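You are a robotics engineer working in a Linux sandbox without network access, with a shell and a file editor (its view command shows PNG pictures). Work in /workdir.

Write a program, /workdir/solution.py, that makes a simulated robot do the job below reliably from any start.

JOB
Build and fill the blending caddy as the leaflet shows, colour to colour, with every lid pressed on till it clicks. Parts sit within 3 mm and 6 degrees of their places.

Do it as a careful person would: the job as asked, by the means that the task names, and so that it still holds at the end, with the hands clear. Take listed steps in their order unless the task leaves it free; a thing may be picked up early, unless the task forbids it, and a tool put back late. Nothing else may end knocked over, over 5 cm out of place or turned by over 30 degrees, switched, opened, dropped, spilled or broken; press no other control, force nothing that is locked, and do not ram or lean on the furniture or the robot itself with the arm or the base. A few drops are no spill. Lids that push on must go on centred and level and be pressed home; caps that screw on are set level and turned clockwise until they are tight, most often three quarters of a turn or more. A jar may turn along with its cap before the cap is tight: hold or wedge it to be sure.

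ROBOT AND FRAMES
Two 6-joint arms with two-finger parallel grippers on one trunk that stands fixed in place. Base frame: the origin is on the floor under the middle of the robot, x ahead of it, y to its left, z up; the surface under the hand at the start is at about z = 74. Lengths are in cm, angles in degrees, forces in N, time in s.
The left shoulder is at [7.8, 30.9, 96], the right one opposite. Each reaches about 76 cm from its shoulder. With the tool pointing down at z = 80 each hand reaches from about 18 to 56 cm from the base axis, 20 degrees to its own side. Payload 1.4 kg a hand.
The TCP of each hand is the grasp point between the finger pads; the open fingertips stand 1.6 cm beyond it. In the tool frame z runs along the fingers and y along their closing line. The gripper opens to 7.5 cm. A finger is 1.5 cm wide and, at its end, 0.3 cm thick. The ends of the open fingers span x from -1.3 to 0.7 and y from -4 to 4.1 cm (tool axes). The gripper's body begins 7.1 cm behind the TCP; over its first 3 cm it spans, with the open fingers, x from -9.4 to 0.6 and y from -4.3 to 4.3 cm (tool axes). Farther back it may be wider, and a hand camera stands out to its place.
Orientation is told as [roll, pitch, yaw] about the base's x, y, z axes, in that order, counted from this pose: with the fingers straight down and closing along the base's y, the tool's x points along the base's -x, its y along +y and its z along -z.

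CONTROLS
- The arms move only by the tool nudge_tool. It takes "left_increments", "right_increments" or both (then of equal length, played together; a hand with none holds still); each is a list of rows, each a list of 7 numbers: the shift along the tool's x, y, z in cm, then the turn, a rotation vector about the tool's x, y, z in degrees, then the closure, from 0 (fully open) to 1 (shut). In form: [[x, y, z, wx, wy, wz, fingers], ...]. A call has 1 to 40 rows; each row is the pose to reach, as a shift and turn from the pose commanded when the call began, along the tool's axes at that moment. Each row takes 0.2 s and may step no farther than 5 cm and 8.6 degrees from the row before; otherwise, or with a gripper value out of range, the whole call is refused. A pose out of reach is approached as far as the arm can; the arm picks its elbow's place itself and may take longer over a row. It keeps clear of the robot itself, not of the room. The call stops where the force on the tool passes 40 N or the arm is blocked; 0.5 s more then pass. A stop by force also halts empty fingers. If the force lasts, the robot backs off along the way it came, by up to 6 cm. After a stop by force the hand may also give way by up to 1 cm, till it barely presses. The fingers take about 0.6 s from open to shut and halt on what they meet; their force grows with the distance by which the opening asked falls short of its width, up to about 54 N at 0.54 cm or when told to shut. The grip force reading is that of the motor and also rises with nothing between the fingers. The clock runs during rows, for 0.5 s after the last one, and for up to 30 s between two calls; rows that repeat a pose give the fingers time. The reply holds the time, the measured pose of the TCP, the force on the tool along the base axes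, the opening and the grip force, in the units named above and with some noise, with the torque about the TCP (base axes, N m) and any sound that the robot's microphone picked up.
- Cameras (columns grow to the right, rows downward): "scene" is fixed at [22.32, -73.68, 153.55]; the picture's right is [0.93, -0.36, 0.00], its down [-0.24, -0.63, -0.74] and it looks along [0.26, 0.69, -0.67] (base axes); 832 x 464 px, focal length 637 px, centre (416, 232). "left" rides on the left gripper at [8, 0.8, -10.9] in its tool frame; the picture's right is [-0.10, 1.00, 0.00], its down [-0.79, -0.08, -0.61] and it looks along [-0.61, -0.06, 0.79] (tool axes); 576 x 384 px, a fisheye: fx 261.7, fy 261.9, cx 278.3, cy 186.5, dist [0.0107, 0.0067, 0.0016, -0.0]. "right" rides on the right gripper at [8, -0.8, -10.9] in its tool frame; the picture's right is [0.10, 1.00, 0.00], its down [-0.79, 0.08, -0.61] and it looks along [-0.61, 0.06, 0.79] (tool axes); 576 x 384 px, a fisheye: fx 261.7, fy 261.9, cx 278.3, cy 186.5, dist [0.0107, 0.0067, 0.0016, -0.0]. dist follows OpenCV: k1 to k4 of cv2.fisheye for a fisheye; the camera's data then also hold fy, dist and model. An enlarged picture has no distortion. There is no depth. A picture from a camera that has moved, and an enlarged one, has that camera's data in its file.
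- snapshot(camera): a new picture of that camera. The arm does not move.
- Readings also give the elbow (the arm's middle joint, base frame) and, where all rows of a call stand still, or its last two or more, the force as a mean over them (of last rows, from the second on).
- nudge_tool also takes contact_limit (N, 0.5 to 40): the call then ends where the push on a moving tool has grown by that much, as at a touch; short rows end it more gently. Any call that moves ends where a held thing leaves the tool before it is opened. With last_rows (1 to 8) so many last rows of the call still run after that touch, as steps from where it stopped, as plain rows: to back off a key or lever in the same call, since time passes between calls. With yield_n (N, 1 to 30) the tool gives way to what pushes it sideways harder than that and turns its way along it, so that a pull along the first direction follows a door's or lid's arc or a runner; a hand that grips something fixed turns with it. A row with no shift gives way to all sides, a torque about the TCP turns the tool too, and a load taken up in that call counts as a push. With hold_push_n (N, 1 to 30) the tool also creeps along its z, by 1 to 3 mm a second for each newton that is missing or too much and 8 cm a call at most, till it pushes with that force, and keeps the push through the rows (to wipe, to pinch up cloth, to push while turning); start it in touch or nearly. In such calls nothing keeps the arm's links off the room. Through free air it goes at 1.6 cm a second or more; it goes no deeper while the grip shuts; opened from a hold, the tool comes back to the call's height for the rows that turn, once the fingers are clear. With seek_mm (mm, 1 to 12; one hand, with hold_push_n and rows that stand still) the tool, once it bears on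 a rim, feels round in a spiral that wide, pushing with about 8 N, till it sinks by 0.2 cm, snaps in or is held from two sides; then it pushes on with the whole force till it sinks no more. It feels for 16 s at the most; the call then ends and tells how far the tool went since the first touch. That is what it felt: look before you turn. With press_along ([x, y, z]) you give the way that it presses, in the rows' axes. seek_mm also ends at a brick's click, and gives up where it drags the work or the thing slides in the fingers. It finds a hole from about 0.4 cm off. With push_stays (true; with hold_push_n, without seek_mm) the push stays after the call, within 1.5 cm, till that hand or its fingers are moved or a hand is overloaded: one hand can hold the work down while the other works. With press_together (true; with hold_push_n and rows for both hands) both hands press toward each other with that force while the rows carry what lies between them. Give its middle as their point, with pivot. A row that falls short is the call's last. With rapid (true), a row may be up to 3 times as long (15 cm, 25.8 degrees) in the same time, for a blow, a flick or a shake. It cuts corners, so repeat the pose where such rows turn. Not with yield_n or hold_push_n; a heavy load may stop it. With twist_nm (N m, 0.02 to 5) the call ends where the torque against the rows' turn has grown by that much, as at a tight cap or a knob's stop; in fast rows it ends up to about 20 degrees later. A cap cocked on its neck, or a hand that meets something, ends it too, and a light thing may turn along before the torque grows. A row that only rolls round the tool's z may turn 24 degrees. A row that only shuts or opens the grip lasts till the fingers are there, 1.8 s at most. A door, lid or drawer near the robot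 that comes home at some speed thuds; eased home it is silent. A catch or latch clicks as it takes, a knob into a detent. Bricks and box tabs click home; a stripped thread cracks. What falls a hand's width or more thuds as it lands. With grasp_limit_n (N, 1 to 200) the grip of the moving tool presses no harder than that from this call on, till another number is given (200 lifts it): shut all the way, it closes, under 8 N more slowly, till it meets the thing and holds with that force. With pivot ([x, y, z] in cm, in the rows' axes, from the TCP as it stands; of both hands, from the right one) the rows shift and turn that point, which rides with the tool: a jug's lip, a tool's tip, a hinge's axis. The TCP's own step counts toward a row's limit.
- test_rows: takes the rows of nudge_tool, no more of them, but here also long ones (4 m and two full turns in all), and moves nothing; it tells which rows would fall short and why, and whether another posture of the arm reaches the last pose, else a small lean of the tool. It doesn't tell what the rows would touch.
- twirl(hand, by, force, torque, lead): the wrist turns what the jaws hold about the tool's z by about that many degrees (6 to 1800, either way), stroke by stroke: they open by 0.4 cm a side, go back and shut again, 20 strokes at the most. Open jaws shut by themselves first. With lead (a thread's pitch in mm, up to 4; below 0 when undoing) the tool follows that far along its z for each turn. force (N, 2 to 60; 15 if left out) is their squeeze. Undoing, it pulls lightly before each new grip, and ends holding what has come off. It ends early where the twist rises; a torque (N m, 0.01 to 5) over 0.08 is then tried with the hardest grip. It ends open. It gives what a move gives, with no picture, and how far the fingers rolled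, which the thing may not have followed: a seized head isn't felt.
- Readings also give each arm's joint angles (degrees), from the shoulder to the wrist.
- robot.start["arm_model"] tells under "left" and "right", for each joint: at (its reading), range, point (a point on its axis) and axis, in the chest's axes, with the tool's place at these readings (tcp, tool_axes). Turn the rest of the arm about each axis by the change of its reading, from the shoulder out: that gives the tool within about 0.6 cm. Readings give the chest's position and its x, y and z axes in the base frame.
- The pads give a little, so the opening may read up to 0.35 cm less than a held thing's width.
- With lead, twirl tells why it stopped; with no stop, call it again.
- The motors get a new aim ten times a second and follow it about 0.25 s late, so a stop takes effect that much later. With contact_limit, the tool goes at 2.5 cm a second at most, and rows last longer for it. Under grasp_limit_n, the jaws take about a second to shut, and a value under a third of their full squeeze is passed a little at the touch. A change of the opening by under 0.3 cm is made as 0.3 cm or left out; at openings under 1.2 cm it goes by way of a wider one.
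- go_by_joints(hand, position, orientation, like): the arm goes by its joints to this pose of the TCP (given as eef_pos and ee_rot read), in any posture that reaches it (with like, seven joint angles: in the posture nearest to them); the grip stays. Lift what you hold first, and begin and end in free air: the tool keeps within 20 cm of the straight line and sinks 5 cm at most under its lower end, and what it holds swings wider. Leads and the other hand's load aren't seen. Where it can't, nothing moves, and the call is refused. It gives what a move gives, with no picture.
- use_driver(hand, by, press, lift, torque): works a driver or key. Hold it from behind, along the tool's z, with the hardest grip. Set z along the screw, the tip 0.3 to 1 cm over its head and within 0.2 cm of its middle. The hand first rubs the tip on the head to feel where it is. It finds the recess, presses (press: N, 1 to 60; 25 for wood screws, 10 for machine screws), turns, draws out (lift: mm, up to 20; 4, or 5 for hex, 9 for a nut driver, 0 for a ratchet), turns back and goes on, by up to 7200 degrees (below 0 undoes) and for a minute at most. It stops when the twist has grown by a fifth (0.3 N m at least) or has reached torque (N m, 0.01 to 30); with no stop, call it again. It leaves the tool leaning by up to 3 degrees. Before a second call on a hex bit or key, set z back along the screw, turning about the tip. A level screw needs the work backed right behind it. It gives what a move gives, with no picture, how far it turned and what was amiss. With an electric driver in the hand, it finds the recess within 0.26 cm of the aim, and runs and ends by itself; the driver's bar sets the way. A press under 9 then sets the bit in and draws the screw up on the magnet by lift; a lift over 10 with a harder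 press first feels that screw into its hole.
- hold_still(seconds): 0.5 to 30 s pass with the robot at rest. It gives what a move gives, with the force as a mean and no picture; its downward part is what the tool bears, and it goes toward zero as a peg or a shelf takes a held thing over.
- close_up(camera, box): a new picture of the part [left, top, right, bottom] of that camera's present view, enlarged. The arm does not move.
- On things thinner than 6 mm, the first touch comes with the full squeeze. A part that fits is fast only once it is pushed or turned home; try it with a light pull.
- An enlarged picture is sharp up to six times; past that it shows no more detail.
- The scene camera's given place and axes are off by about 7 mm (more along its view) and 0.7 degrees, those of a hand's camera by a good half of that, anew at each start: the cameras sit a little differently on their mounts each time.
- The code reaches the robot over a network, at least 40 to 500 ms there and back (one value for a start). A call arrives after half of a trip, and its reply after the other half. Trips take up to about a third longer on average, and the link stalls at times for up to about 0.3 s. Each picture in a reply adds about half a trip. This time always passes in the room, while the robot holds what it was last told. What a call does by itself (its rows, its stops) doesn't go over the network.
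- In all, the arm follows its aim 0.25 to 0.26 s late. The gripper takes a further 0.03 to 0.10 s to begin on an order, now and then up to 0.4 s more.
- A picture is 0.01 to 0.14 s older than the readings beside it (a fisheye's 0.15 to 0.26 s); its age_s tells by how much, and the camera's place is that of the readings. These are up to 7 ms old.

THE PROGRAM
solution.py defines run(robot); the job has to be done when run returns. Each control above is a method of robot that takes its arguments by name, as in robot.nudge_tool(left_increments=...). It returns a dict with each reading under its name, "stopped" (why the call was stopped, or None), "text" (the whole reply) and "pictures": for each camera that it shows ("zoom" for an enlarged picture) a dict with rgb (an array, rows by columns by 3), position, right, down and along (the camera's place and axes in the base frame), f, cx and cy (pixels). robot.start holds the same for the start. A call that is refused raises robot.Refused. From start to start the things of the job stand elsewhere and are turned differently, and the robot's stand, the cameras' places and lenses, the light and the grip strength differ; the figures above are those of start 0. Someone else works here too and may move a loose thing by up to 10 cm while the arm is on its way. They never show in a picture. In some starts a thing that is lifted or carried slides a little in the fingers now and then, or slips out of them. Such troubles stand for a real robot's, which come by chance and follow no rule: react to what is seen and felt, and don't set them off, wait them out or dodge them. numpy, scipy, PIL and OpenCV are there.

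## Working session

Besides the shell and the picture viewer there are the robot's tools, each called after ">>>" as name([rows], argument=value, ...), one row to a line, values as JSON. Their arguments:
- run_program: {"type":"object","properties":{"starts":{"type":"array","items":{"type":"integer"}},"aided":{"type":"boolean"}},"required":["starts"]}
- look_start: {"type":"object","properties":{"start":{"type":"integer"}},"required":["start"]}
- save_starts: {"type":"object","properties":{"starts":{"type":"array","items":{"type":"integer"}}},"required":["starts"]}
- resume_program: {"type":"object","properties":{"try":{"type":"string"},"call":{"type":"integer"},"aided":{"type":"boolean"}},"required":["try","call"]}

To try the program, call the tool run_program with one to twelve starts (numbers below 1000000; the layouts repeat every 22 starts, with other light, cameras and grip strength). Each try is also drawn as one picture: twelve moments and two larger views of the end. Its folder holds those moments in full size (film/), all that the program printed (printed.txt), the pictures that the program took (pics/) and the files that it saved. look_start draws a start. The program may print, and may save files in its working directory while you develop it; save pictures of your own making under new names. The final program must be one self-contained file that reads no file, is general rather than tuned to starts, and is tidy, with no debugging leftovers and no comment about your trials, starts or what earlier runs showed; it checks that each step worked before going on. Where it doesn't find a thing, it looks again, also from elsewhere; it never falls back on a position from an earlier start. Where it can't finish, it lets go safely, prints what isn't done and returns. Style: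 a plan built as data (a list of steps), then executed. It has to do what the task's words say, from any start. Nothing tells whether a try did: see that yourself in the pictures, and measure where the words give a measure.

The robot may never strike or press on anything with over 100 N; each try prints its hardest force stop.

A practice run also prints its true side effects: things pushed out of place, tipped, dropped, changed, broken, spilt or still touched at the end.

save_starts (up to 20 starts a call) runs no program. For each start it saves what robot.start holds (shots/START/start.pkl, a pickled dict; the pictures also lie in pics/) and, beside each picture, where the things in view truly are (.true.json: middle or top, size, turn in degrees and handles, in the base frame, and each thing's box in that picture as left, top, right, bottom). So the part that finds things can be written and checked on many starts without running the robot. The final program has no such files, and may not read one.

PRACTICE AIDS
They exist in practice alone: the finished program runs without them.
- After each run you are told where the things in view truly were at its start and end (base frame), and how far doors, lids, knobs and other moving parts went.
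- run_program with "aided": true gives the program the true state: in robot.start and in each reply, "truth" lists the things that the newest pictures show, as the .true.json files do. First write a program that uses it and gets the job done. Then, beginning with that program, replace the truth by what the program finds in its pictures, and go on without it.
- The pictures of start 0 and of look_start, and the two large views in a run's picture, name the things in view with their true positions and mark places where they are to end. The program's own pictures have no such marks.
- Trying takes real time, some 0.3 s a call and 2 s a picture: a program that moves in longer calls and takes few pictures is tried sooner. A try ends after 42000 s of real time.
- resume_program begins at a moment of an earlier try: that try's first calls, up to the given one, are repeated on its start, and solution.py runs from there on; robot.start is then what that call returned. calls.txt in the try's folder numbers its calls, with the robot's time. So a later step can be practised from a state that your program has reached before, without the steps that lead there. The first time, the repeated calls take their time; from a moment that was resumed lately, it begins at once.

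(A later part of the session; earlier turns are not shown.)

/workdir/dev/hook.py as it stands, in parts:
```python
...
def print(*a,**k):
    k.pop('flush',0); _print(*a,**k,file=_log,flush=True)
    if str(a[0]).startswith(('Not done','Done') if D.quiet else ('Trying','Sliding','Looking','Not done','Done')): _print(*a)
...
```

```bash
cd /workdir; cat src/20_shapes.py
```

```text
# ---------------------------------------------------------------- shapes

STUFFS = COLOURS + ("wood", "mat", "dark", "light", "any")
CORNER, PAINT, ROUND = range(3)


class Shape:
    """A rigid thing as edge samples to find in pictures and convex solids that hide and block."""

    def __init__(self, spacing=0.2):
        self.spacing = spacing
        self.rows = []
        self.solids = []
        self.vertices = []
        self.tints = []

    def add(self, point, along, a, b, kind, stuff, radius=0.0, weight=1.0):
        """CORNER: faces a and b meet. PAINT: the stuff on face a ends towards b. ROUND: a flank."""
        self.rows.append([*point, *along, *a, *b, kind, STUFFS.index(stuff), radius, weight])

    def line(self, start, end, *rest, **options):
        start, end = np.asarray(start, float), np.asarray(end, float)
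        count = max(2, int(norm(end - start) / self.spacing + 0.3))
        for t in (np.arange(count) + 1) / (count + 1):
            self.add(start + t * (end - start), unit(end - start), *rest, **options)

    def solid(self, points):
        self.solids.append(hull(points))
        self.vertices.append(np.asarray(points, float))

    def sides(self, centre, size):
        """(start, end, outward) of the four sides of a level rectangle."""
        for out, along in ((X, Y), (-X, Y), (Y, X), (-Y, X)):
            half = np.r_[size[:2], 0] / 2
            middle = np.asarray(centre, float) + out * half
            yield middle - along * half, middle + along * half, out

    def patch(self, centre, size, stuff, face=Z, weight=1.0):
        for start, end, out in self.sides(centre, size):
            self.line(start, end, face, out, PAINT, stuff, weight=weight)

    def seam(self, centre, size, stuff, weight=1.0):
        """The line where the walls of a block end on what lies under it."""
        for start, end, out in self.sides(centre, size):
            self.line(start, end, out, -Z, PAINT, stuff, weight=weight)

    def block(self, centre, size, stuff, radius=0.0, foot=True, weight=1.0):
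        centre, core = np.asarray(centre, float), np.asarray(size, float) - 2 * radius
        options = dict(radius=radius, weight=weight)
        for face in (Z, -Z) if foot else (Z,):
            for start, end, out in self.sides(centre + face * core / 2, core):
                self.line(start, end, face, out, CORNER, stuff, **options)
        for a, b in itertools.product((X, -X), (Y, -Y)):
            post = centre + (a + b) * core / 2
            self.line(post - Z * core / 2, post + Z * core / 2, a, b, CORNER, stuff, **options)
        self.solid(corners(core + 1.0 * radius, centre))

    def around(self, centre, radius):
        """(point, tangent, outward) round a level circle."""
        count = 4 * int(1.6 * radius / self.spacing + 1.3)
        for angle in np.arange(count) * 2 * math.pi / count:
            out = np.array([math.cos(angle), math.sin(angle), 0])
            yield centre + radius * out, np.cross(Z, out), out

    def disc(self, centre, radius, stuff, face=Z, sign=1):
        for point, along, out in self.around(np.asarray(centre, float), radius):
            self.add(point, along, face, sign * out, PAINT, stuff)

    def flank(self, low, high, stuff):
        """Both outlines of an upright cone between two (height, radius) pairs."""
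        count = max(2, int((high[0] - low[0]) / self.spacing + 0.3))
        slope = (high[1] - low[1]) / (high[0] - low[0])
        for t in (np.arange(count) + 0.5) / count:
            height, radius = np.add(low, t * np.subtract(high, low))
            for along in (Z, -Z):
                self.add(Z * height, along, Z * slope, Z, ROUND, stuff, radius=radius)

    def drum(self, low, high, radius, stuff, faces):
        for face in faces:
            for point, along, out in self.around(Z * (high if face is Z else low), radius):
                self.add(point, along, face, out, CORNER, stuff)
        self.flank((low, radius), (high, radius), stuff)
        self.column(low, high, radius)

    def column(self, low, high, radius):
        ring = [rot(Z * k * math.pi / 8) @ X * radius for k in range(16)]
        self.solid([p + Z * height for p in ring for height in (low, high)])

    def done(self, stuff=None):
        """The stuff, if any, is that of the first solid, by which the thing is searched for."""
        self.tints += [(stuff, self.vertices[0])] if stuff else []
        self.rows = np.array(self.rows).reshape(-1, 16)
        self.points = np.vstack([skin(v, max(1.0, np.ptp(v) / 15)) if len(v) == 8 else v for v in self.vertices]
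                                or [self.rows[:, :3]])
        return self

    def outline(self, eye):
        """The edges as seen from eye: point, tangent, outward, stuff, weight, crease, facing."""
        P, D, A, B = (self.rows[:, k:k + 3] for k in (0, 3, 6, 9))
        kind, stuff, radius, weight = self.rows[:, 12:].T
        sight = unit(eye - P)
        a, b = (A * sight).sum(1), (B * sight).sum(1)
        side = unit(np.cross(D, sight))
        corner, paint, curved = kind == CORNER, kind == PAINT, kind == ROUND
        crease = corner & (a > 0) & (b > 0)
        side *= np.where(corner & ((side * (A + B)).sum(1) < 0), -1, 1)[:, None]
        out = np.where(paint[:, None], B, side)
        bulge = np.where(crease[:, None], unit(A + B), side)
        # The outline of a cone lies a little round its flank when it is seen aslant.
        lean = np.where(curved, np.clip(a / np.maximum(np.sqrt(1 - np.minimum(b * b, 1)), 1e-3), -2, 2), 0)
        toward = unit(sight - b[:, None] * B)
        bulge = bulge * np.sqrt(np.maximum(1 - lean ** 2, 0))[:, None] + toward * lean[:, None]
        D = np.where(curved[:, None], unit(Z + A[:, 2:] * bulge), D)
        facing = np.select([paint, curved], [a > 0.15, np.abs(lean) < 0.8], np.maximum(a, b) > 0)
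        facing &= ~(crease & ((np.minimum(a, b) < 0.2) | (radius > 0)))
        weight = weight * np.where(crease, 0.3, 1)
        return P + radius[:, None] * bulge, D, out, stuff.astype(int), weight, crease, facing


def joined(pairs):
    """One shape made of several, each given with its pose."""
    whole = Shape()
    whole.rows = np.vstack([np.c_[apply(T, shape.rows[:, :3]), (shape.rows[:, 3:12].reshape(-1, 3) @ T[:3, :3].T)
                                  .reshape(-1, 9), shape.rows[:, 12:]] for shape, T in pairs])
    whole.points = np.vstack([apply(T, shape.points) for shape, T in pairs])
    whole.solids = [solid for shape, T in pairs for solid in placed(shape.solids, T)]
    return whole


def box(size, centre=(0, 0, 0)):
    shape = Shape()
    shape.solid(corners(size, centre))
    return shape.done()


def room(fixed, moving, T):
    """The clearance between one shape and another that is at the pose T."""
    return min(clearance(apply(T, moving.points), fixed.solids), clearance(apply(inv(T), fixed.points), moving.solids))
```

```bash
cd /workdir; cat src/75_hands.py; sed -n 204,310p src/80_builder.py
```

```text
# ---------------------------------------------------------------- looking

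LOOKOUTS = rad([[25, 8, 84, 85, 0, 0], [10, 28, 65, 75, 0, 0], [-16, 28, 65, 75, 0, 0], [-42, 28, 65, 75, 0, 0],
                [-32, 10, 84, 83, 0, 0]])
WIDE_BOX, FINGER_BOX = (110, 0, 446, 260), (180, 90, 376, 286)


class Hands:
    """Both arms: how they get about, and what they find out with their cameras."""

    def __init__(self, robot):
        self.robot = robot
        self.arms = [Arm(robot, side) for side in ("left", "right")]
        self.scene = Scene()
        self.base = self.scene.base
        self.heading = 0.0
        self.setbacks = 0
        self.inspected = None

    def planner(self, without=(), care=1.0):
        return Planner(self.scene, without, care, whim=2.0 * self.setbacks)

    def load(self, arm):
        return next((part for part in self.scene.parts.values() if part.carrier is arm), None)

    def park(self, arm):
        if norm(arm.aim - arm.posture(REST)) > 0.1:
            arm.swing(self.planner(care=0.3).way(arm, arm.posture(REST), self.load(arm)))

    def travel(self, arm, q):
        self.park(self.arms[arm is self.arms[0]])
        load = self.load(arm)
        arm.swing(self.planner(care=0.3).way(arm, q, load), pace=2.5 if load else 3.5, rest=3)

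    def check_hold(self, arm):
        part = self.load(arm)
        if part and arm.gap < 0.45:
            part.lose()
            raise Trouble(f"the {part.name} has slipped from the hand")

    def back_off(self):
        """After a setback: lifts the hands clear, and gives up the place of whatever has left them."""
        for arm in self.arms:
            with contextlib.suppress(Trouble):
                arm.play([arm.aim] * 4)
            with contextlib.suppress(Trouble):
                self.check_hold(arm)
            if arm.T[2, 3] < TABLE + 18:
                with contextlib.suppress(Trouble):
                    arm.glide(raised(arm.T, 2 + (self.load(arm).kind.entry if self.load(arm) else 1)), lead=0)

    # ------------------------------------------------------------ from afar

    def sweep(self):
        """Wide views of the whole table, each with the arm that took it."""
        views = []
        for arm in self.arms:
            for q in LOOKOUTS + rad(CHANCE.normal(size=LOOKOUTS.shape) * (4, 1, 1, 0, 2, 8)) * min(self.setbacks, 1):
                arm.swing([arm.posture(q)], rest=3)
                views.append((arm, arm.enlarge(WIDE_BOX)))
                if arm.mount_share < 0.9 and q[0] < 0:
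                    self.find_fingers(arm)
            arm.swing([arm.posture(REST)])
        return views

    @staticmethod
    def find_fingers(arm):
        """Measures how the camera sits on the hand."""
        view = arm.enlarge(FINGER_BOX)
        view.T, view.eye, view.covers = view.held_at, view.held_at[:3, 3], []
        found = fit(view, fingers_shape(view.gap), np.eye(4), spread(0.4, 0.4, 0.25, 0.25))
        if found.good() and found.share > arm.mount_share:
            arm.mount, arm.mount_share = inv(found.T), found.share

    def find_base(self, view):
        """The best fit of the caddy anywhere in a view."""
        mounted = [part for part in self.scene.parts.values() if part.carrier is self.base]
        solids, caddy = self.scene.blockers(mounted + [self.base]), self.scene.caddy()
        fits = [fit(view, caddy, T, spread(0.8, 1.5, 3, 4), solids)
                for T in candidates(view, self.base.shape, shift(Z * BASE_TOP), GRID.reshape(-1, 3), 3)]
        return max(fits, key=lambda found: found.count, default=Fit(None))

    def calibrate(self, views):
        """Finds the offsets of the joints that make all views agree on one level base."""
        records = []
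        for arm, view in views:
            found = self.find_base(arm.place(view))
            if found.good(0.75, 150):
                doubt = 4 * np.linalg.inv(found.information + 1e-6 * np.eye(6)) + spread(0.1, 0.1, 0.25, 0.25) ** 2
                records.append((arm, view, inv(view.T) @ found.T, np.linalg.cholesky(np.linalg.inv(doubt)).T))
                self.base.put(found.T)
        if len({arm.side for arm, *_ in records}) < 2:
            raise Trouble("the base was not seen from both hands")

        def misses(x):
            self.arms[0].offsets, self.arms[1].offsets = x[:6], x[6:12]
            self.base.put(flat(x[12], x[13], BASE_TOP, x[14]))
            return np.concatenate([x[:12] / rad(2)] + [
                weight @ between(arm.pose_at(view.q) @ arm.mount @ view.held_at @ seen, self.base.T)
                for arm, view, seen, weight in records])

        first = np.r_[np.zeros(12), self.base.T[:2, 3], yaw_of(self.base.T)]
        misses(least_squares(misses, first, loss="soft_l1", f_scale=2).x)

    def survey(self):
        for arm in self.arms:
            arm.swing([arm.posture(REST)])
        views = self.sweep()
        if not all(arm.mount_share for arm in self.arms):
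            raise Trouble("the fingers are not seen clearly")
        self.calibrate(views)
        self.heading = yaw_of(self.base.T)
        views = [arm.place(view) for arm, view in views]
        self.scene.chart(views)
        self.scene.spot_all(views)

    def overlook(self, point, radius, count):
        """Views of the table round a point from several sides, each taken with an empty hand."""
        arms = [arm for arm in self.arms if not self.load(arm)]
        for arm, q in itertools.islice(self.planner().vantages(arms, point), count):
            self.travel(arm, q)
            yield arm.look(corners((2 * radius, 2 * radius, 0), (*point[:2], MAT)))

    def look_all_over(self):
        for arm in self.arms:
            self.park(arm)
        return [view for _, view in self.sweep()]

    def search(self, part):
        """Looks for a part round the place where it last was, and then wherever its colour shows."""
        def places():
            if part.last is not None:
                yield part.last, 14
            yield from ((point, 6) for point in self.scene.hints(part, self.look_all_over()))

        for point, radius in places():
            best = Fit(None)
            for view in self.overlook(point, radius, 3):
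                best = max(best, self.scene.recognise(part, view, point, radius), key=evidence)
                if best.good(0.85, 150):
                    break
            if evidence(best) > 52:
                return part.put(best.T)
        raise Trouble(f"the {part.name} is not to be found")

    def search_base(self):
        """Looks for the base, if it has gone missing."""
        def views():
            yield from self.overlook(self.base.last, 20, 2)
            yield from self.look_all_over()

        if self.base.last is None:
            return
        for view in views():
            found = self.find_base(view)
            if found.good(0.65, 120):
                self.base.last = None
                return self.base.put(levelled(found.T, BASE_TOP))
        raise Trouble("the base is not to be found")

    # ------------------------------------------------------------ from near by

    def see_caddy(self, view, first, without=(), awaited=None):
        """Fits the caddy to a view: the first from this side, or one that follows it."""
        others = [part for part in (*map(self.load, self.arms), *without) if part]
        solids = [solid for part in others + self.scene.loose() for solid in placed(part.shape.solids, part.T)]
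        guess = levelled(self.base.T, BASE_TOP) if first else self.base.T
        caddy = self.scene.caddy(without, awaited)
        sigmas = (spread(0.15, 0.15, 0.4, 0.4), spread(0.6, 0.4, 1, 1.5), spread(1.2, 0.5, 1.5, 4),
                  hinged(view.T[:3, :3], guess[:3, 3] - view.eye) @ spread(0.7, 0.7, 3, 2))
        best = Fit(None)
        for sigma in sigmas[1:] if first else sigmas[:2]:
            found = fit(view, caddy, guess, sigma, solids)
            best = found if found.share > best.share + 0.05 else best
            if best.good(0.72):
                break
        if not best.good(0.6 if first else 0.5):
            self.base.last = self.base.middle
            raise Trouble("the base is not where it was")
        self.base.put(best.T)

    def see_whole_caddy(self, arm, without=()):
        self.see_caddy(arm.look(apply(self.base.T, self.base.shape.points)), True, without)

    def see_held(self, view, part):
        """Fits a held part, which may have slid or swung between the fingers; says whether it is seen."""
        arm, solids, before = part.carrier, self.scene.blockers(), part.T
        closing, pads = arm.T[:3, 1], apply(arm.T, Z)
        self.check_hold(arm)

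        def tried(view, T, slide, swing):
            sigma = hinged(arm.T[:3, :3], T[:3, 3] - pads) * (slide, 0.08, slide, rad(1), rad(swing), rad(1))
            found = fit(view, part.shape, T, sigma, solids, glare=0.3)
            found.share *= clearance(apply(inv(found.T) @ arm.T, BETWEEN_PADS), part.shape.solids) < 0.15
            return found

        best = tried(view, before, 0.15, 2)
        if not best.good(0.85, 20):
            best = max(best, tried(view, before, 0.5, 10), key=merit)
        if not best.good(0.8, 20):
            wide = arm.look(part.surroundings(4))
            other = max((tried(wide, raised(turned(before, closing * rad(swing), pads), -slide), 0.5, 8)
                         for swing in range(-90, 91, 15) for slide in (0, 1.2)), key=merit)
            if merit(other) > merit(tried(wide, best.T, 0.15, 2)) + 0.05:
                best = other
        if best.good(0.62, 20):
            part.put(nearest_turn(part.kind, best.T, before), arm)
        if apart(before, part.T) > 1.5:
            raise Trouble(f"the {part.name} has shifted in the hand")
        return best.good(0.62, 20)

    def see_loose(self, view, part):
        """Fits a loose part to a near view; says whether it is there."""
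        solids = self.scene.blockers([part])
        sigma = spread(0.5, 0.3, 4 if part.kind in (CUBE, LID) else 1.2, 2 if part.kind is RAIL else 6)
        best = fit(view, part.shape, part.T, sigma, solids)
        if not best.good(0.7 if part.kind in (BLENDER, UPRIGHT) else 0.85):
            best = max(best, self.scene.recognise(part, view, part.middle, 3.5), key=evidence)
        if best.good(0.62, 45):
            part.put(nearest_turn(part.kind, fit(view, part.shape, best.T, 0.5 * sigma, solids, False).T, part.T))
        return best.good(0.62, 45)

    def see_neighbours(self, view, part):
        for other in self.scene.loose([part]):
            if other.kind is not RAIL and norm(other.middle - part.middle) < 9 and view.shows(other.middle)[0]:
                found = fit(view, other.shape, other.T, spread(0.6, 0.3, 3, 6), self.scene.blockers([other]))
                if found.good(0.8, 40):
                    other.put(found.T)

    def shows_seated(self, view, part):
        """Whether what is to be seen of a part on the caddy lies where it should."""
        held = [solid for load in map(self.load, self.arms) if load for solid in placed(load.shape.solids, load.T)]
        found = fit(view, part.shape, part.T, spread(0.08, 0.08, 1, 1), self.scene.blockers([part]) + held)
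        return found.good(0.6, 10)

    def see_seated(self, view, part):
        """Fits a part that has been set on the caddy; gives the fit and how far it is from its seat."""
        self.see_caddy(view, False, [part])
        solids, seat = self.scene.blockers([part]), self.base.T @ self.scene.seat_of(part)
        steps = hinged(np.eye(3), part.T[:3, 3] - part.middle)
        found = fit(view, part.shape, part.T, steps @ spread(0.12, 0.15, 1.5, 1.5), solids, glare=0.2)
        if not found.good(0.85):
            loose = fit(view, part.shape, part.T, steps @ spread(0.3, 0.4, 6, 4), solids, glare=0.2)
            found = loose if loose.share > found.share + 0.1 else found
        found.T = nearest_turn(part.kind, found.T, seat)
        return found, between(seat, found.T) * (1, 1, 1, 1, 1, part.kind is not BLENDER)



    @staticmethod
    def let_go(part, T, carrier=None):
        arm = part.carrier
        arm.glide(arm.T, lead=0.3)
        part.put(T, carrier)
        arm.open_to(arm.gap + 0.7)
        arm.glide(raised(arm.T, max(3, depth_of(arm.T, part) + 1.5)), lead=0)

    def lay_down(self, part):
        """Lays a held part on a clear spot, from where it can be taken anew."""
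        arm = part.carrier
        T = self.planner(care=0.4).staging(arm, part, inv(part.local), arm.gap).T
        if T is None:
            raise Trouble(f"there is no room to lay the {part.name} down")
        self.travel(arm, arm.joints(raised(T @ inv(part.local), 2.5)))
        self.see_held(arm.look(part.surroundings(0.5)), part)
        arm.approach(raised(T @ inv(part.local), 1.4), part.local[:3, 3], 0.15)
        self.lower(arm, T @ inv(part.local), 0, 3.5)
        self.let_go(part, T)
        part.regrips += 1

    def free_hands(self, keep=None):
        for part in map(self.load, self.arms):
            if part not in (None, keep):
                self.lay_down(part)

    def inspect(self, arm, part):
        """Checks that a part sits in its place; one that does not counts as loose again."""
        view = arm.look(part.surroundings(3.5))
        found, miss = self.see_seated(view, part)
        if not found.good():
            part.lose()
            raise Trouble(f"the {part.name} is not seen in its place")
        rise = miss[2] + norm(miss[3:5]) * norm(part.shape.points[:, :2], axis=1).max()
        if norm(miss[:2]) > part.kind.play or rise > part.kind.play + 0.14 or norm(miss[3:]) > rad(5):
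            part.put(found.T)
            raise Trouble(f"the {part.name} sits awry")
        T = nearest_turn(part.kind, self.base.T @ self.scene.seat_of(part), found.T)
        if part.kind is not LID:
            sigma = spread(0.15 if part.kind is BLENDER else 0.04, 0.015, 0.1, 0.3 if part.kind is RAIL else 1)
            T = fit(view, part.shape, T, sigma, self.scene.blockers([part]), glare=0.2).T
        part.local = levelled(inv(self.base.T) @ T, part.seat[2, 3])
        part.fast, self.inspected = part.kind is not LID or part.clicked, part

    def review(self, part):
        """Goes back to a part on the caddy to inspect it."""
        arms = [arm for arm in self.arms if not self.load(arm)]
        for arm, q in itertools.islice(self.planner().vantages(arms, part.middle), 1):
            self.travel(arm, q)
            self.see_whole_caddy(arm, [part])
            self.inspect(arm, part)

    def press(self, part):
        """Presses on the middle of a lid with the shut fingers until it clicks."""
        planner, options = self.planner([part]), []
        for arm, yaw, pitch in itertools.product(self.arms, range(0, 360, 30), range(-30, 31, 10)):
            G = pinch(Z * 1.1, rad(yaw), rad(pitch), 0)
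            q = arm.joints(part.T @ G)
            effort = np.abs(arm.torques(q, Z * 25)[3:]).max() ** 2 + 0.5 * norm(q - arm.q)
            options.append((planner.strain(arm, raised(part.T @ G, 0.7), 0.0, 2) + effort, arm, G))
        cost, arm, G = min(options, key=lambda option: option[0])
        if cost == math.inf:
            raise Trouble(f"no hand reaches the {part.name}")
        arm.open_to(0)
        self.travel(arm, arm.joints(raised(part.T @ G, 2.5)))
        self.see_whole_caddy(arm, [part])
        self.inspect(arm, part)
        arm.approach(raised(part.T @ G, 0.6), 1.6 * Z, 0.08)
        rest, arm.heard = arm.force[2], ""
        self.lower(arm, part.T @ G, 0, 3)
        for _ in range(8):
            if "snap" in arm.heard or arm.force[2] - rest > 30:
                break
            arm.play([arm.aim + arm.torques(arm.q, -Z * 5) / STIFFNESS * t for t in (0.5, 1, 1, 1)])
        part.fast = part.clicked = "snap" in arm.heard
        arm.glide(raised(arm.T, 2.5), lead=0)
        if not part.fast:
            raise Trouble(f"the {part.name} has not clicked")

    def look_over(self):
        """Looks at the caddy from two sides; a part that does not show in its place is to be seen to again."""
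        parts = self.scene.parts.values()
        covered = [part.support for part in parts if part.clicked]
        doubtful = [part for part in parts if part.fast and part.name not in covered]
        for x in (-PITCH, PITCH) if doubtful else ():
            for view in self.overlook(apply(self.base.T, X * x), 14, 1):
                self.see_caddy(view, True)
                doubtful = [part for part in doubtful if not self.shows_seated(view, part)]
        for part in doubtful:
            part.fast = False

    def check_caddy(self):
        self.search_base()
        self.complete()
        self.look_over()
        self.complete()

    def stand_clear(self):
        """Lays down whatever is still held and takes the hands away."""
        self.free_hands()
        for arm in self.arms:
            self.park(arm)
```

View /workdir/dev/t.png

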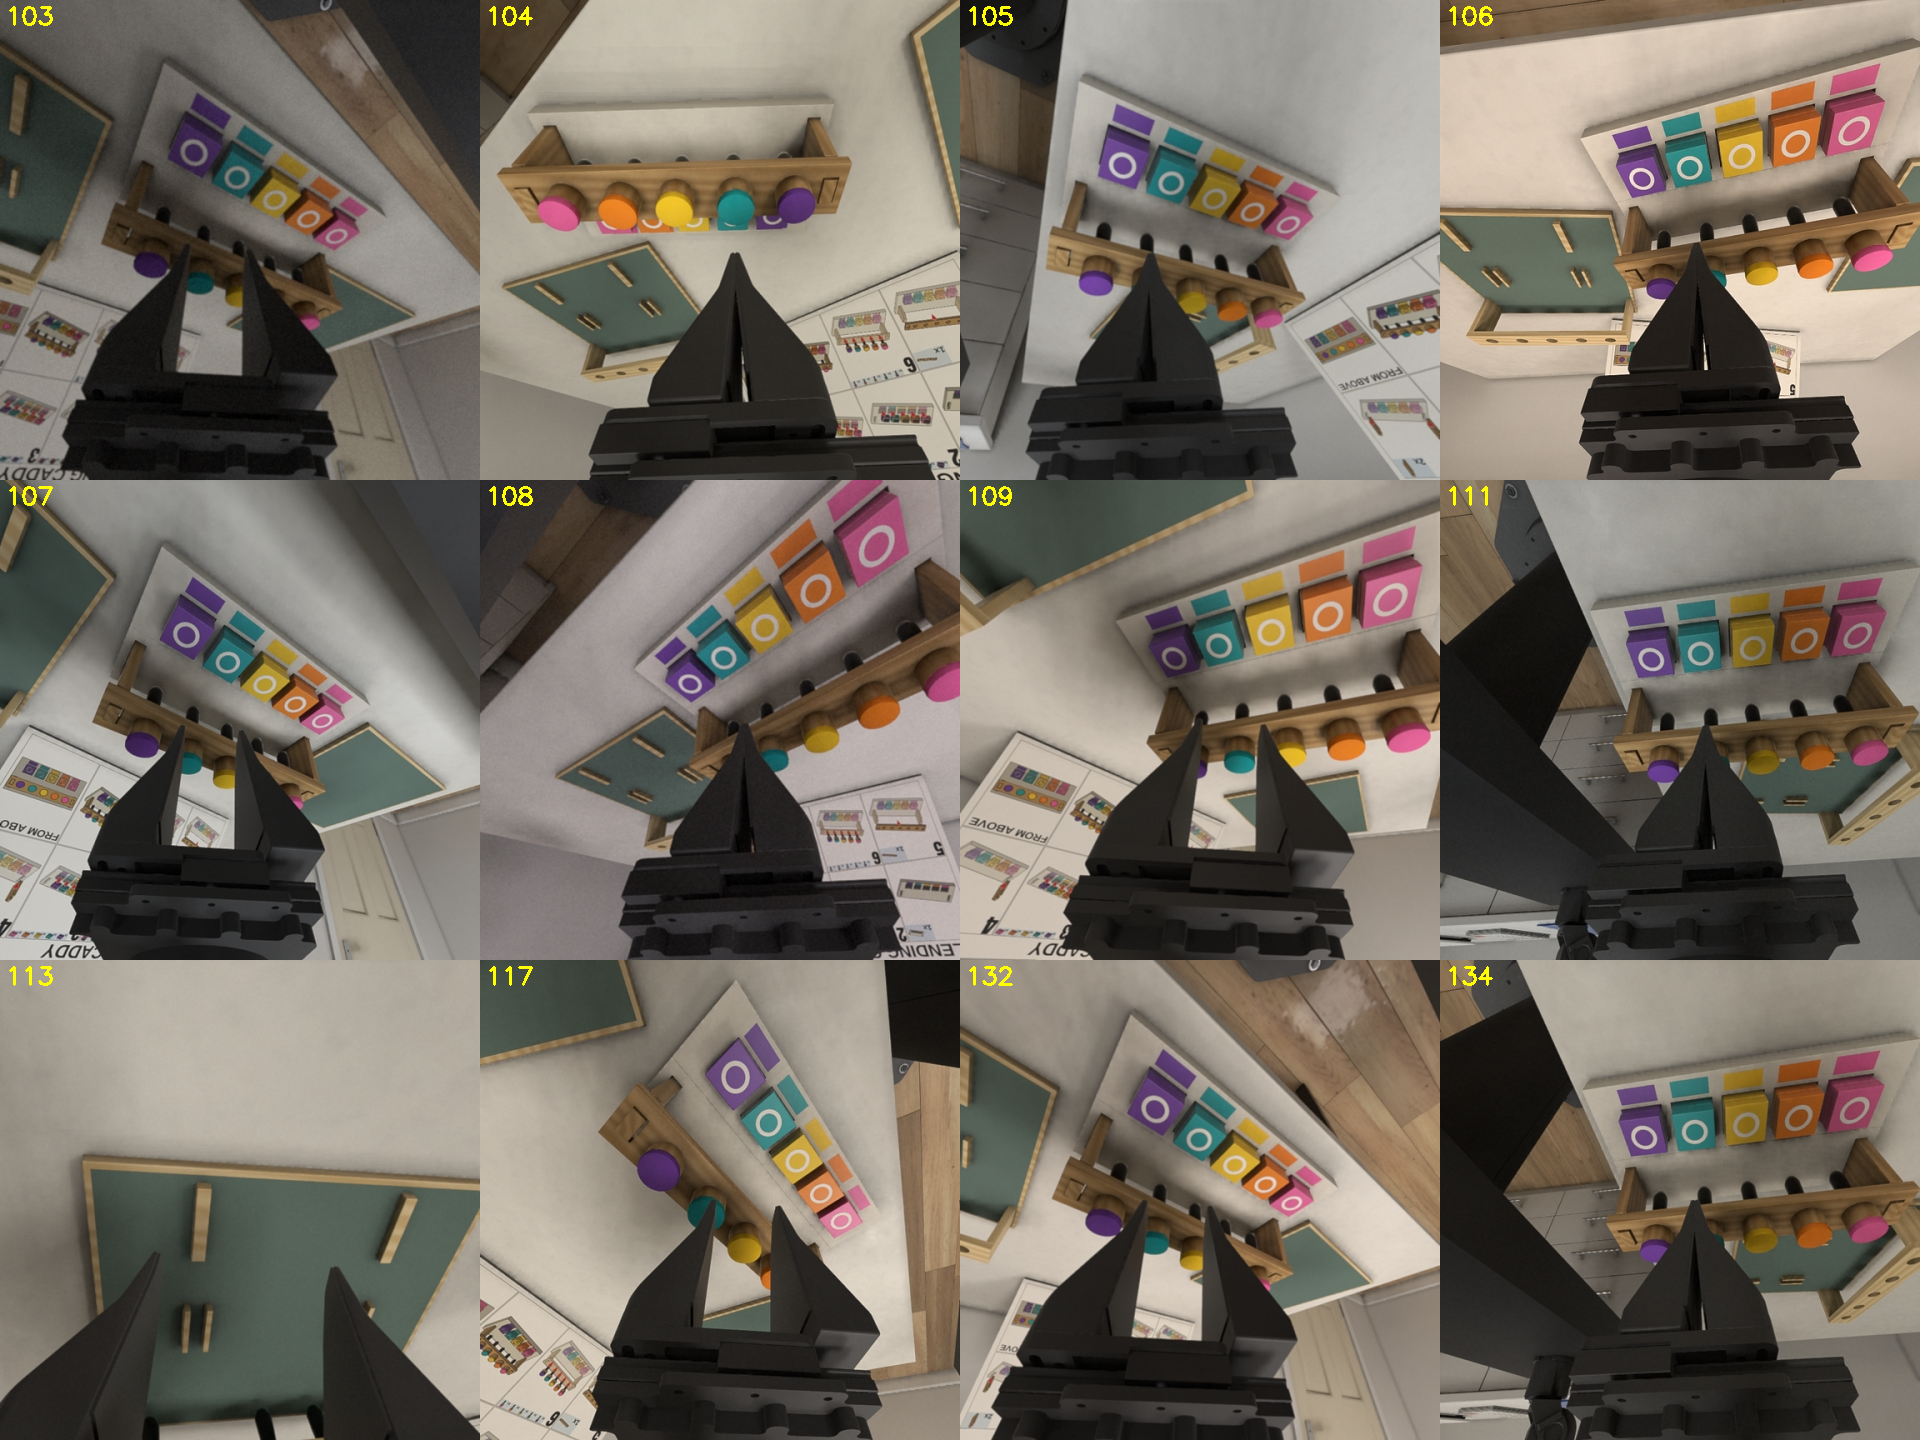

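```bash
cd /workdir; cat > dev/seq.py <<'E'
import sys,glob,cv2,numpy as np,os
d,t0,t1=sys.argv[1],float(sys.argv[2]),float(sys.argv[3]); size=int(sys.argv[4]) if len(sys.argv)>4 else 300
d=f'/workdir/runs/{d}'
T={int(l.split()[0]):float(l.split()[1]) for l in open(d+'/calls.txt') if l[0].isdigit()}
fs=sorted(glob.glob(d+'/pics/*zoom*.png'),key=lambda p:int(os.path.basename(p).split('_')[0]))
ims=[]
for f in fs:
    n=int(os.path.basename(f).split('_')[0]); t=T.get(n,T.get(n-1,0))
    if t0<=t<=t1:
        im=cv2.resize(cv2.imread(f),(size,size),interpolation=cv2.INTER_AREA); cv2.putText(im,f'{n} {t:.0f}s',(4,18),0,.55,(0,255,255),2); ims.append(im)
k=1800//size
while len(ims)%k: ims.append(ims[0]*0)
cv2.imwrite('/workdir/dev/t2.png',np.vstack([np.hstack(ims[j:j+k]) for j in range(0,len(ims),k)])); print(len(ims))
E
python dev/seq.py 048_start113 940 1400; ls runs/048_start113/pics | tail -4; tail -3 runs/048_start113/calls.txt
```

```text
30
997_zoom.json
997_zoom.png
999_zoom.json
999_zoom.png
1112 2458.9 s nudge_tool
1113 2460.9 s nudge_tool
1114 2464.1 s nudge_tool
```

View /workdir/dev/t2.png

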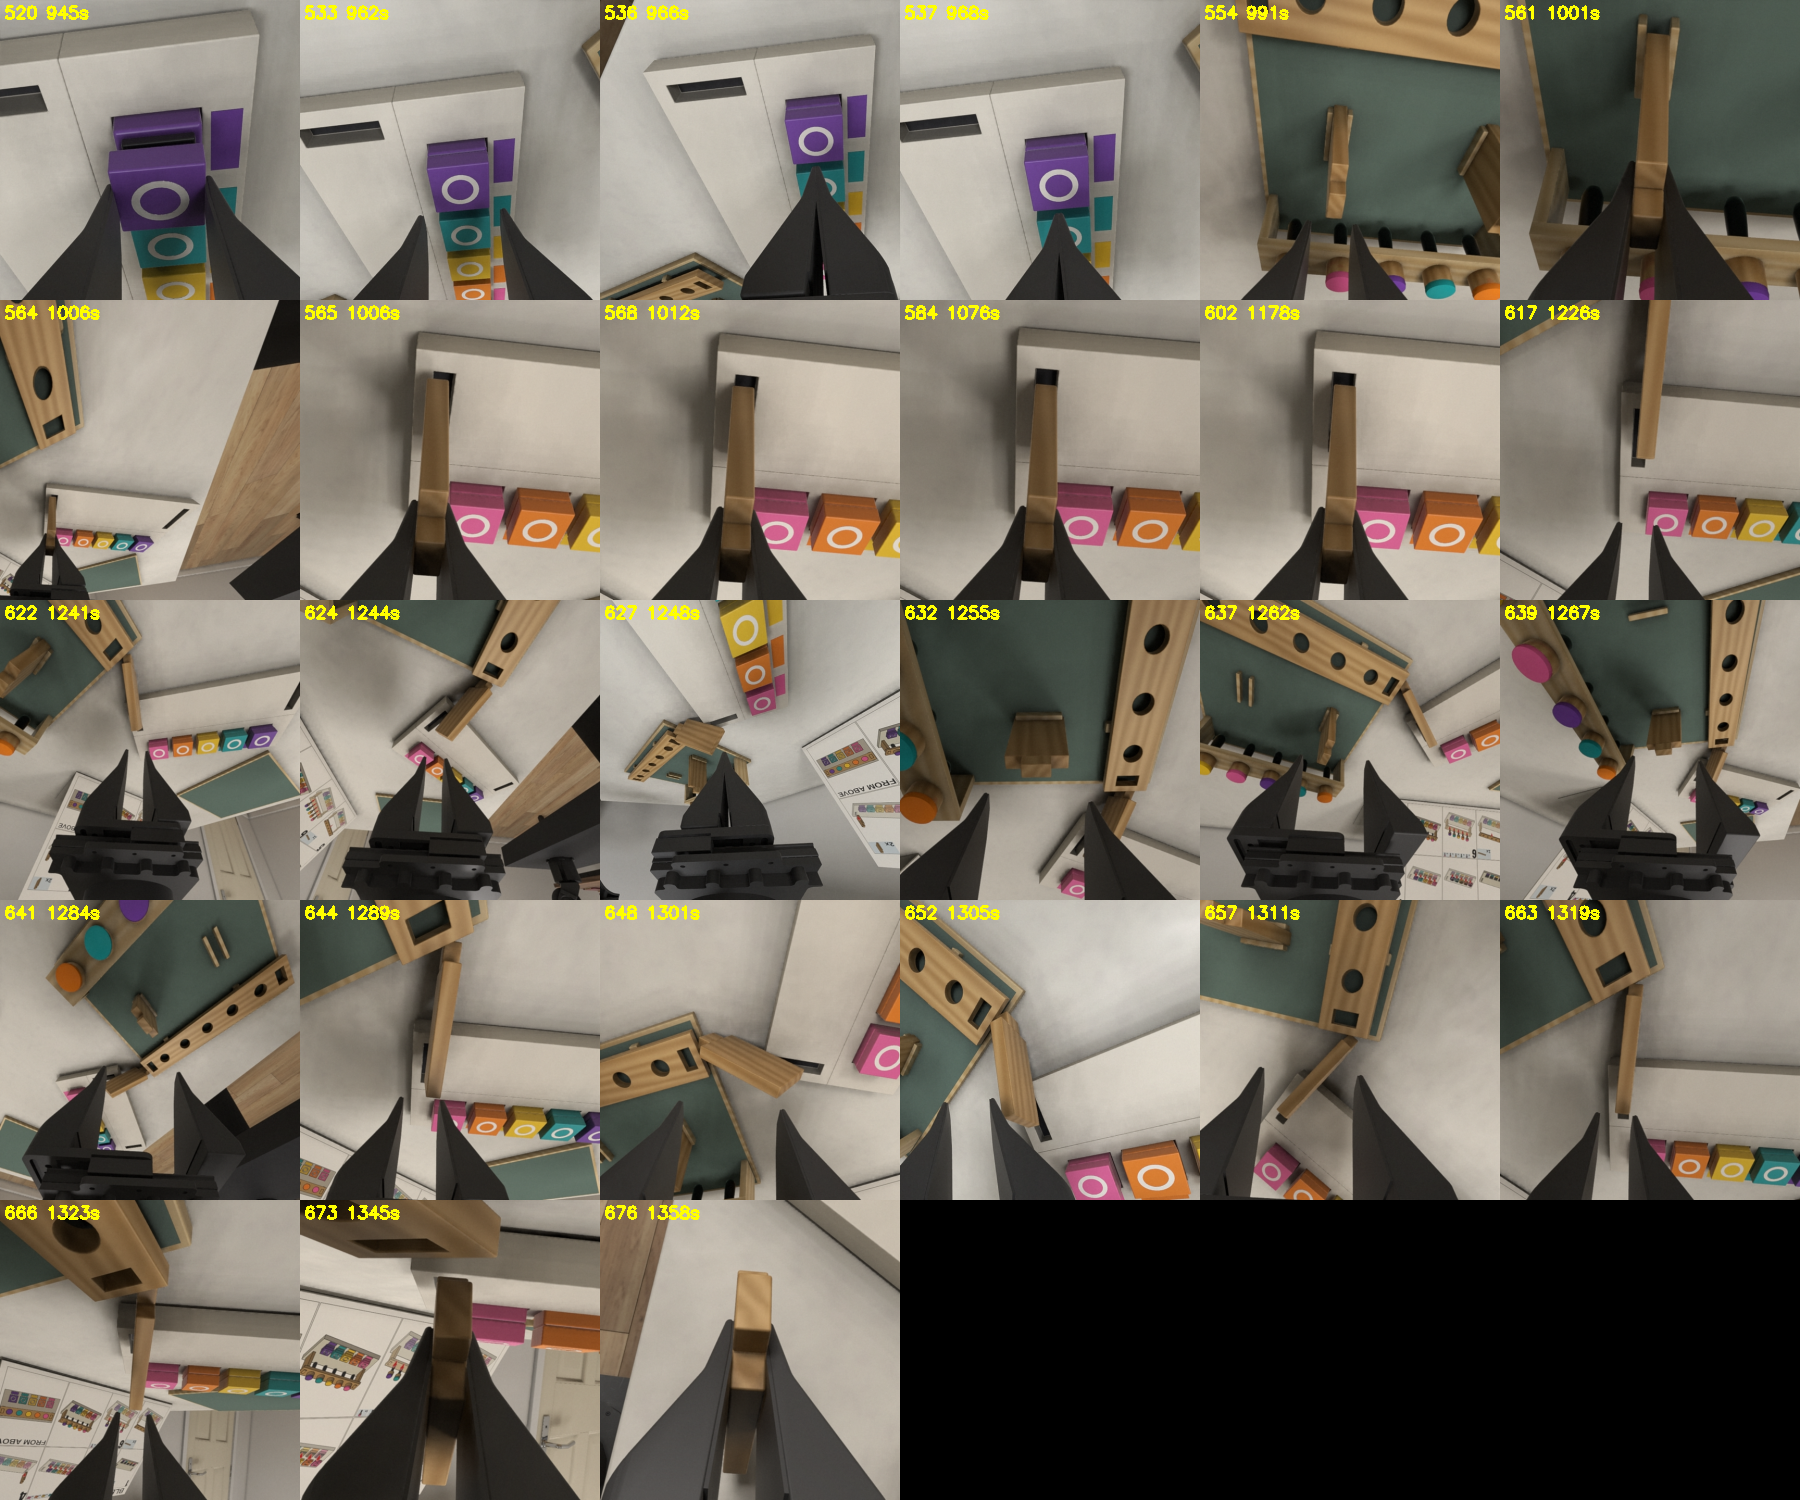

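```bash
cd /workdir; sed -n 560,622p runs/048_start113/calls.txt | tr '\n' ';'; python dev/seq.py 048_start113 1340 1900
```

```text
560 999.3 s nudge_tool;561 1000.8 s nudge_tool;562 1002.2 s nudge_tool;563 1003.9 s nudge_tool;564 1006.3 s nudge_tool;565 1006.5 s close_up;566 1008.1 s nudge_tool;567 1009.5 s nudge_tool;568 1011.6 s nudge_tool;569 1015.6 s nudge_tool;570 1015.8 s close_up;571 1023.9 s nudge_tool;572 1024.0 s close_up;573 1034.2 s nudge_tool;574 1039.6 s nudge_tool;575 1039.7 s close_up;576 1053.4 s nudge_tool;577 1058.6 s nudge_tool;578 1063.6 s nudge_tool;579 1063.7 s close_up;580 1067.9 s nudge_tool;581 1069.3 s nudge_tool;582 1071.4 s nudge_tool;583 1076.4 s nudge_tool;584 1076.5 s close_up;585 1083.2 s nudge_tool;586 1083.3 s close_up;587 1091.5 s nudge_tool;588 1091.6 s close_up;589 1101.1 s nudge_tool;590 1105.2 s nudge_tool;591 1105.3 s close_up;592 1118.4 s nudge_tool;593 1124.9 s nudge_tool;594 1125.1 s close_up;595 1137.5 s nudge_tool;596 1142.5 s nudge_tool;597 1149.3 s nudge_tool;598 1149.4 s close_up;599 1164.0 s nudge_tool;600 1170.8 s nudge_tool;601 1177.5 s nudge_tool;602 1177.6 s close_up;603 1183.4 s nudge_tool;604 1184.8 s nudge_tool;605 1186.8 s nudge_tool;606 1194.5 s nudge_tool;607 1197.7 s nudge_tool;608 1197.8 s close_up;609 1204.7 s nudge_tool;610 1213.3 s nudge_tool;611 1213.5 s close_up;612 1215.2 s nudge_tool;613 1218.8 s nudge_tool;614 1220.1 s nudge_tool;615 1221.3 s nudge_tool;616 1223.6 s nudge_tool;617 1225.8 s nudge_tool;618 1226.0 s close_up;619 1236.1 s nudge_tool;620 1238.9 s nudge_tool;621 1239.1 s close_up;622 1240.8 s nudge_tool;42
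```

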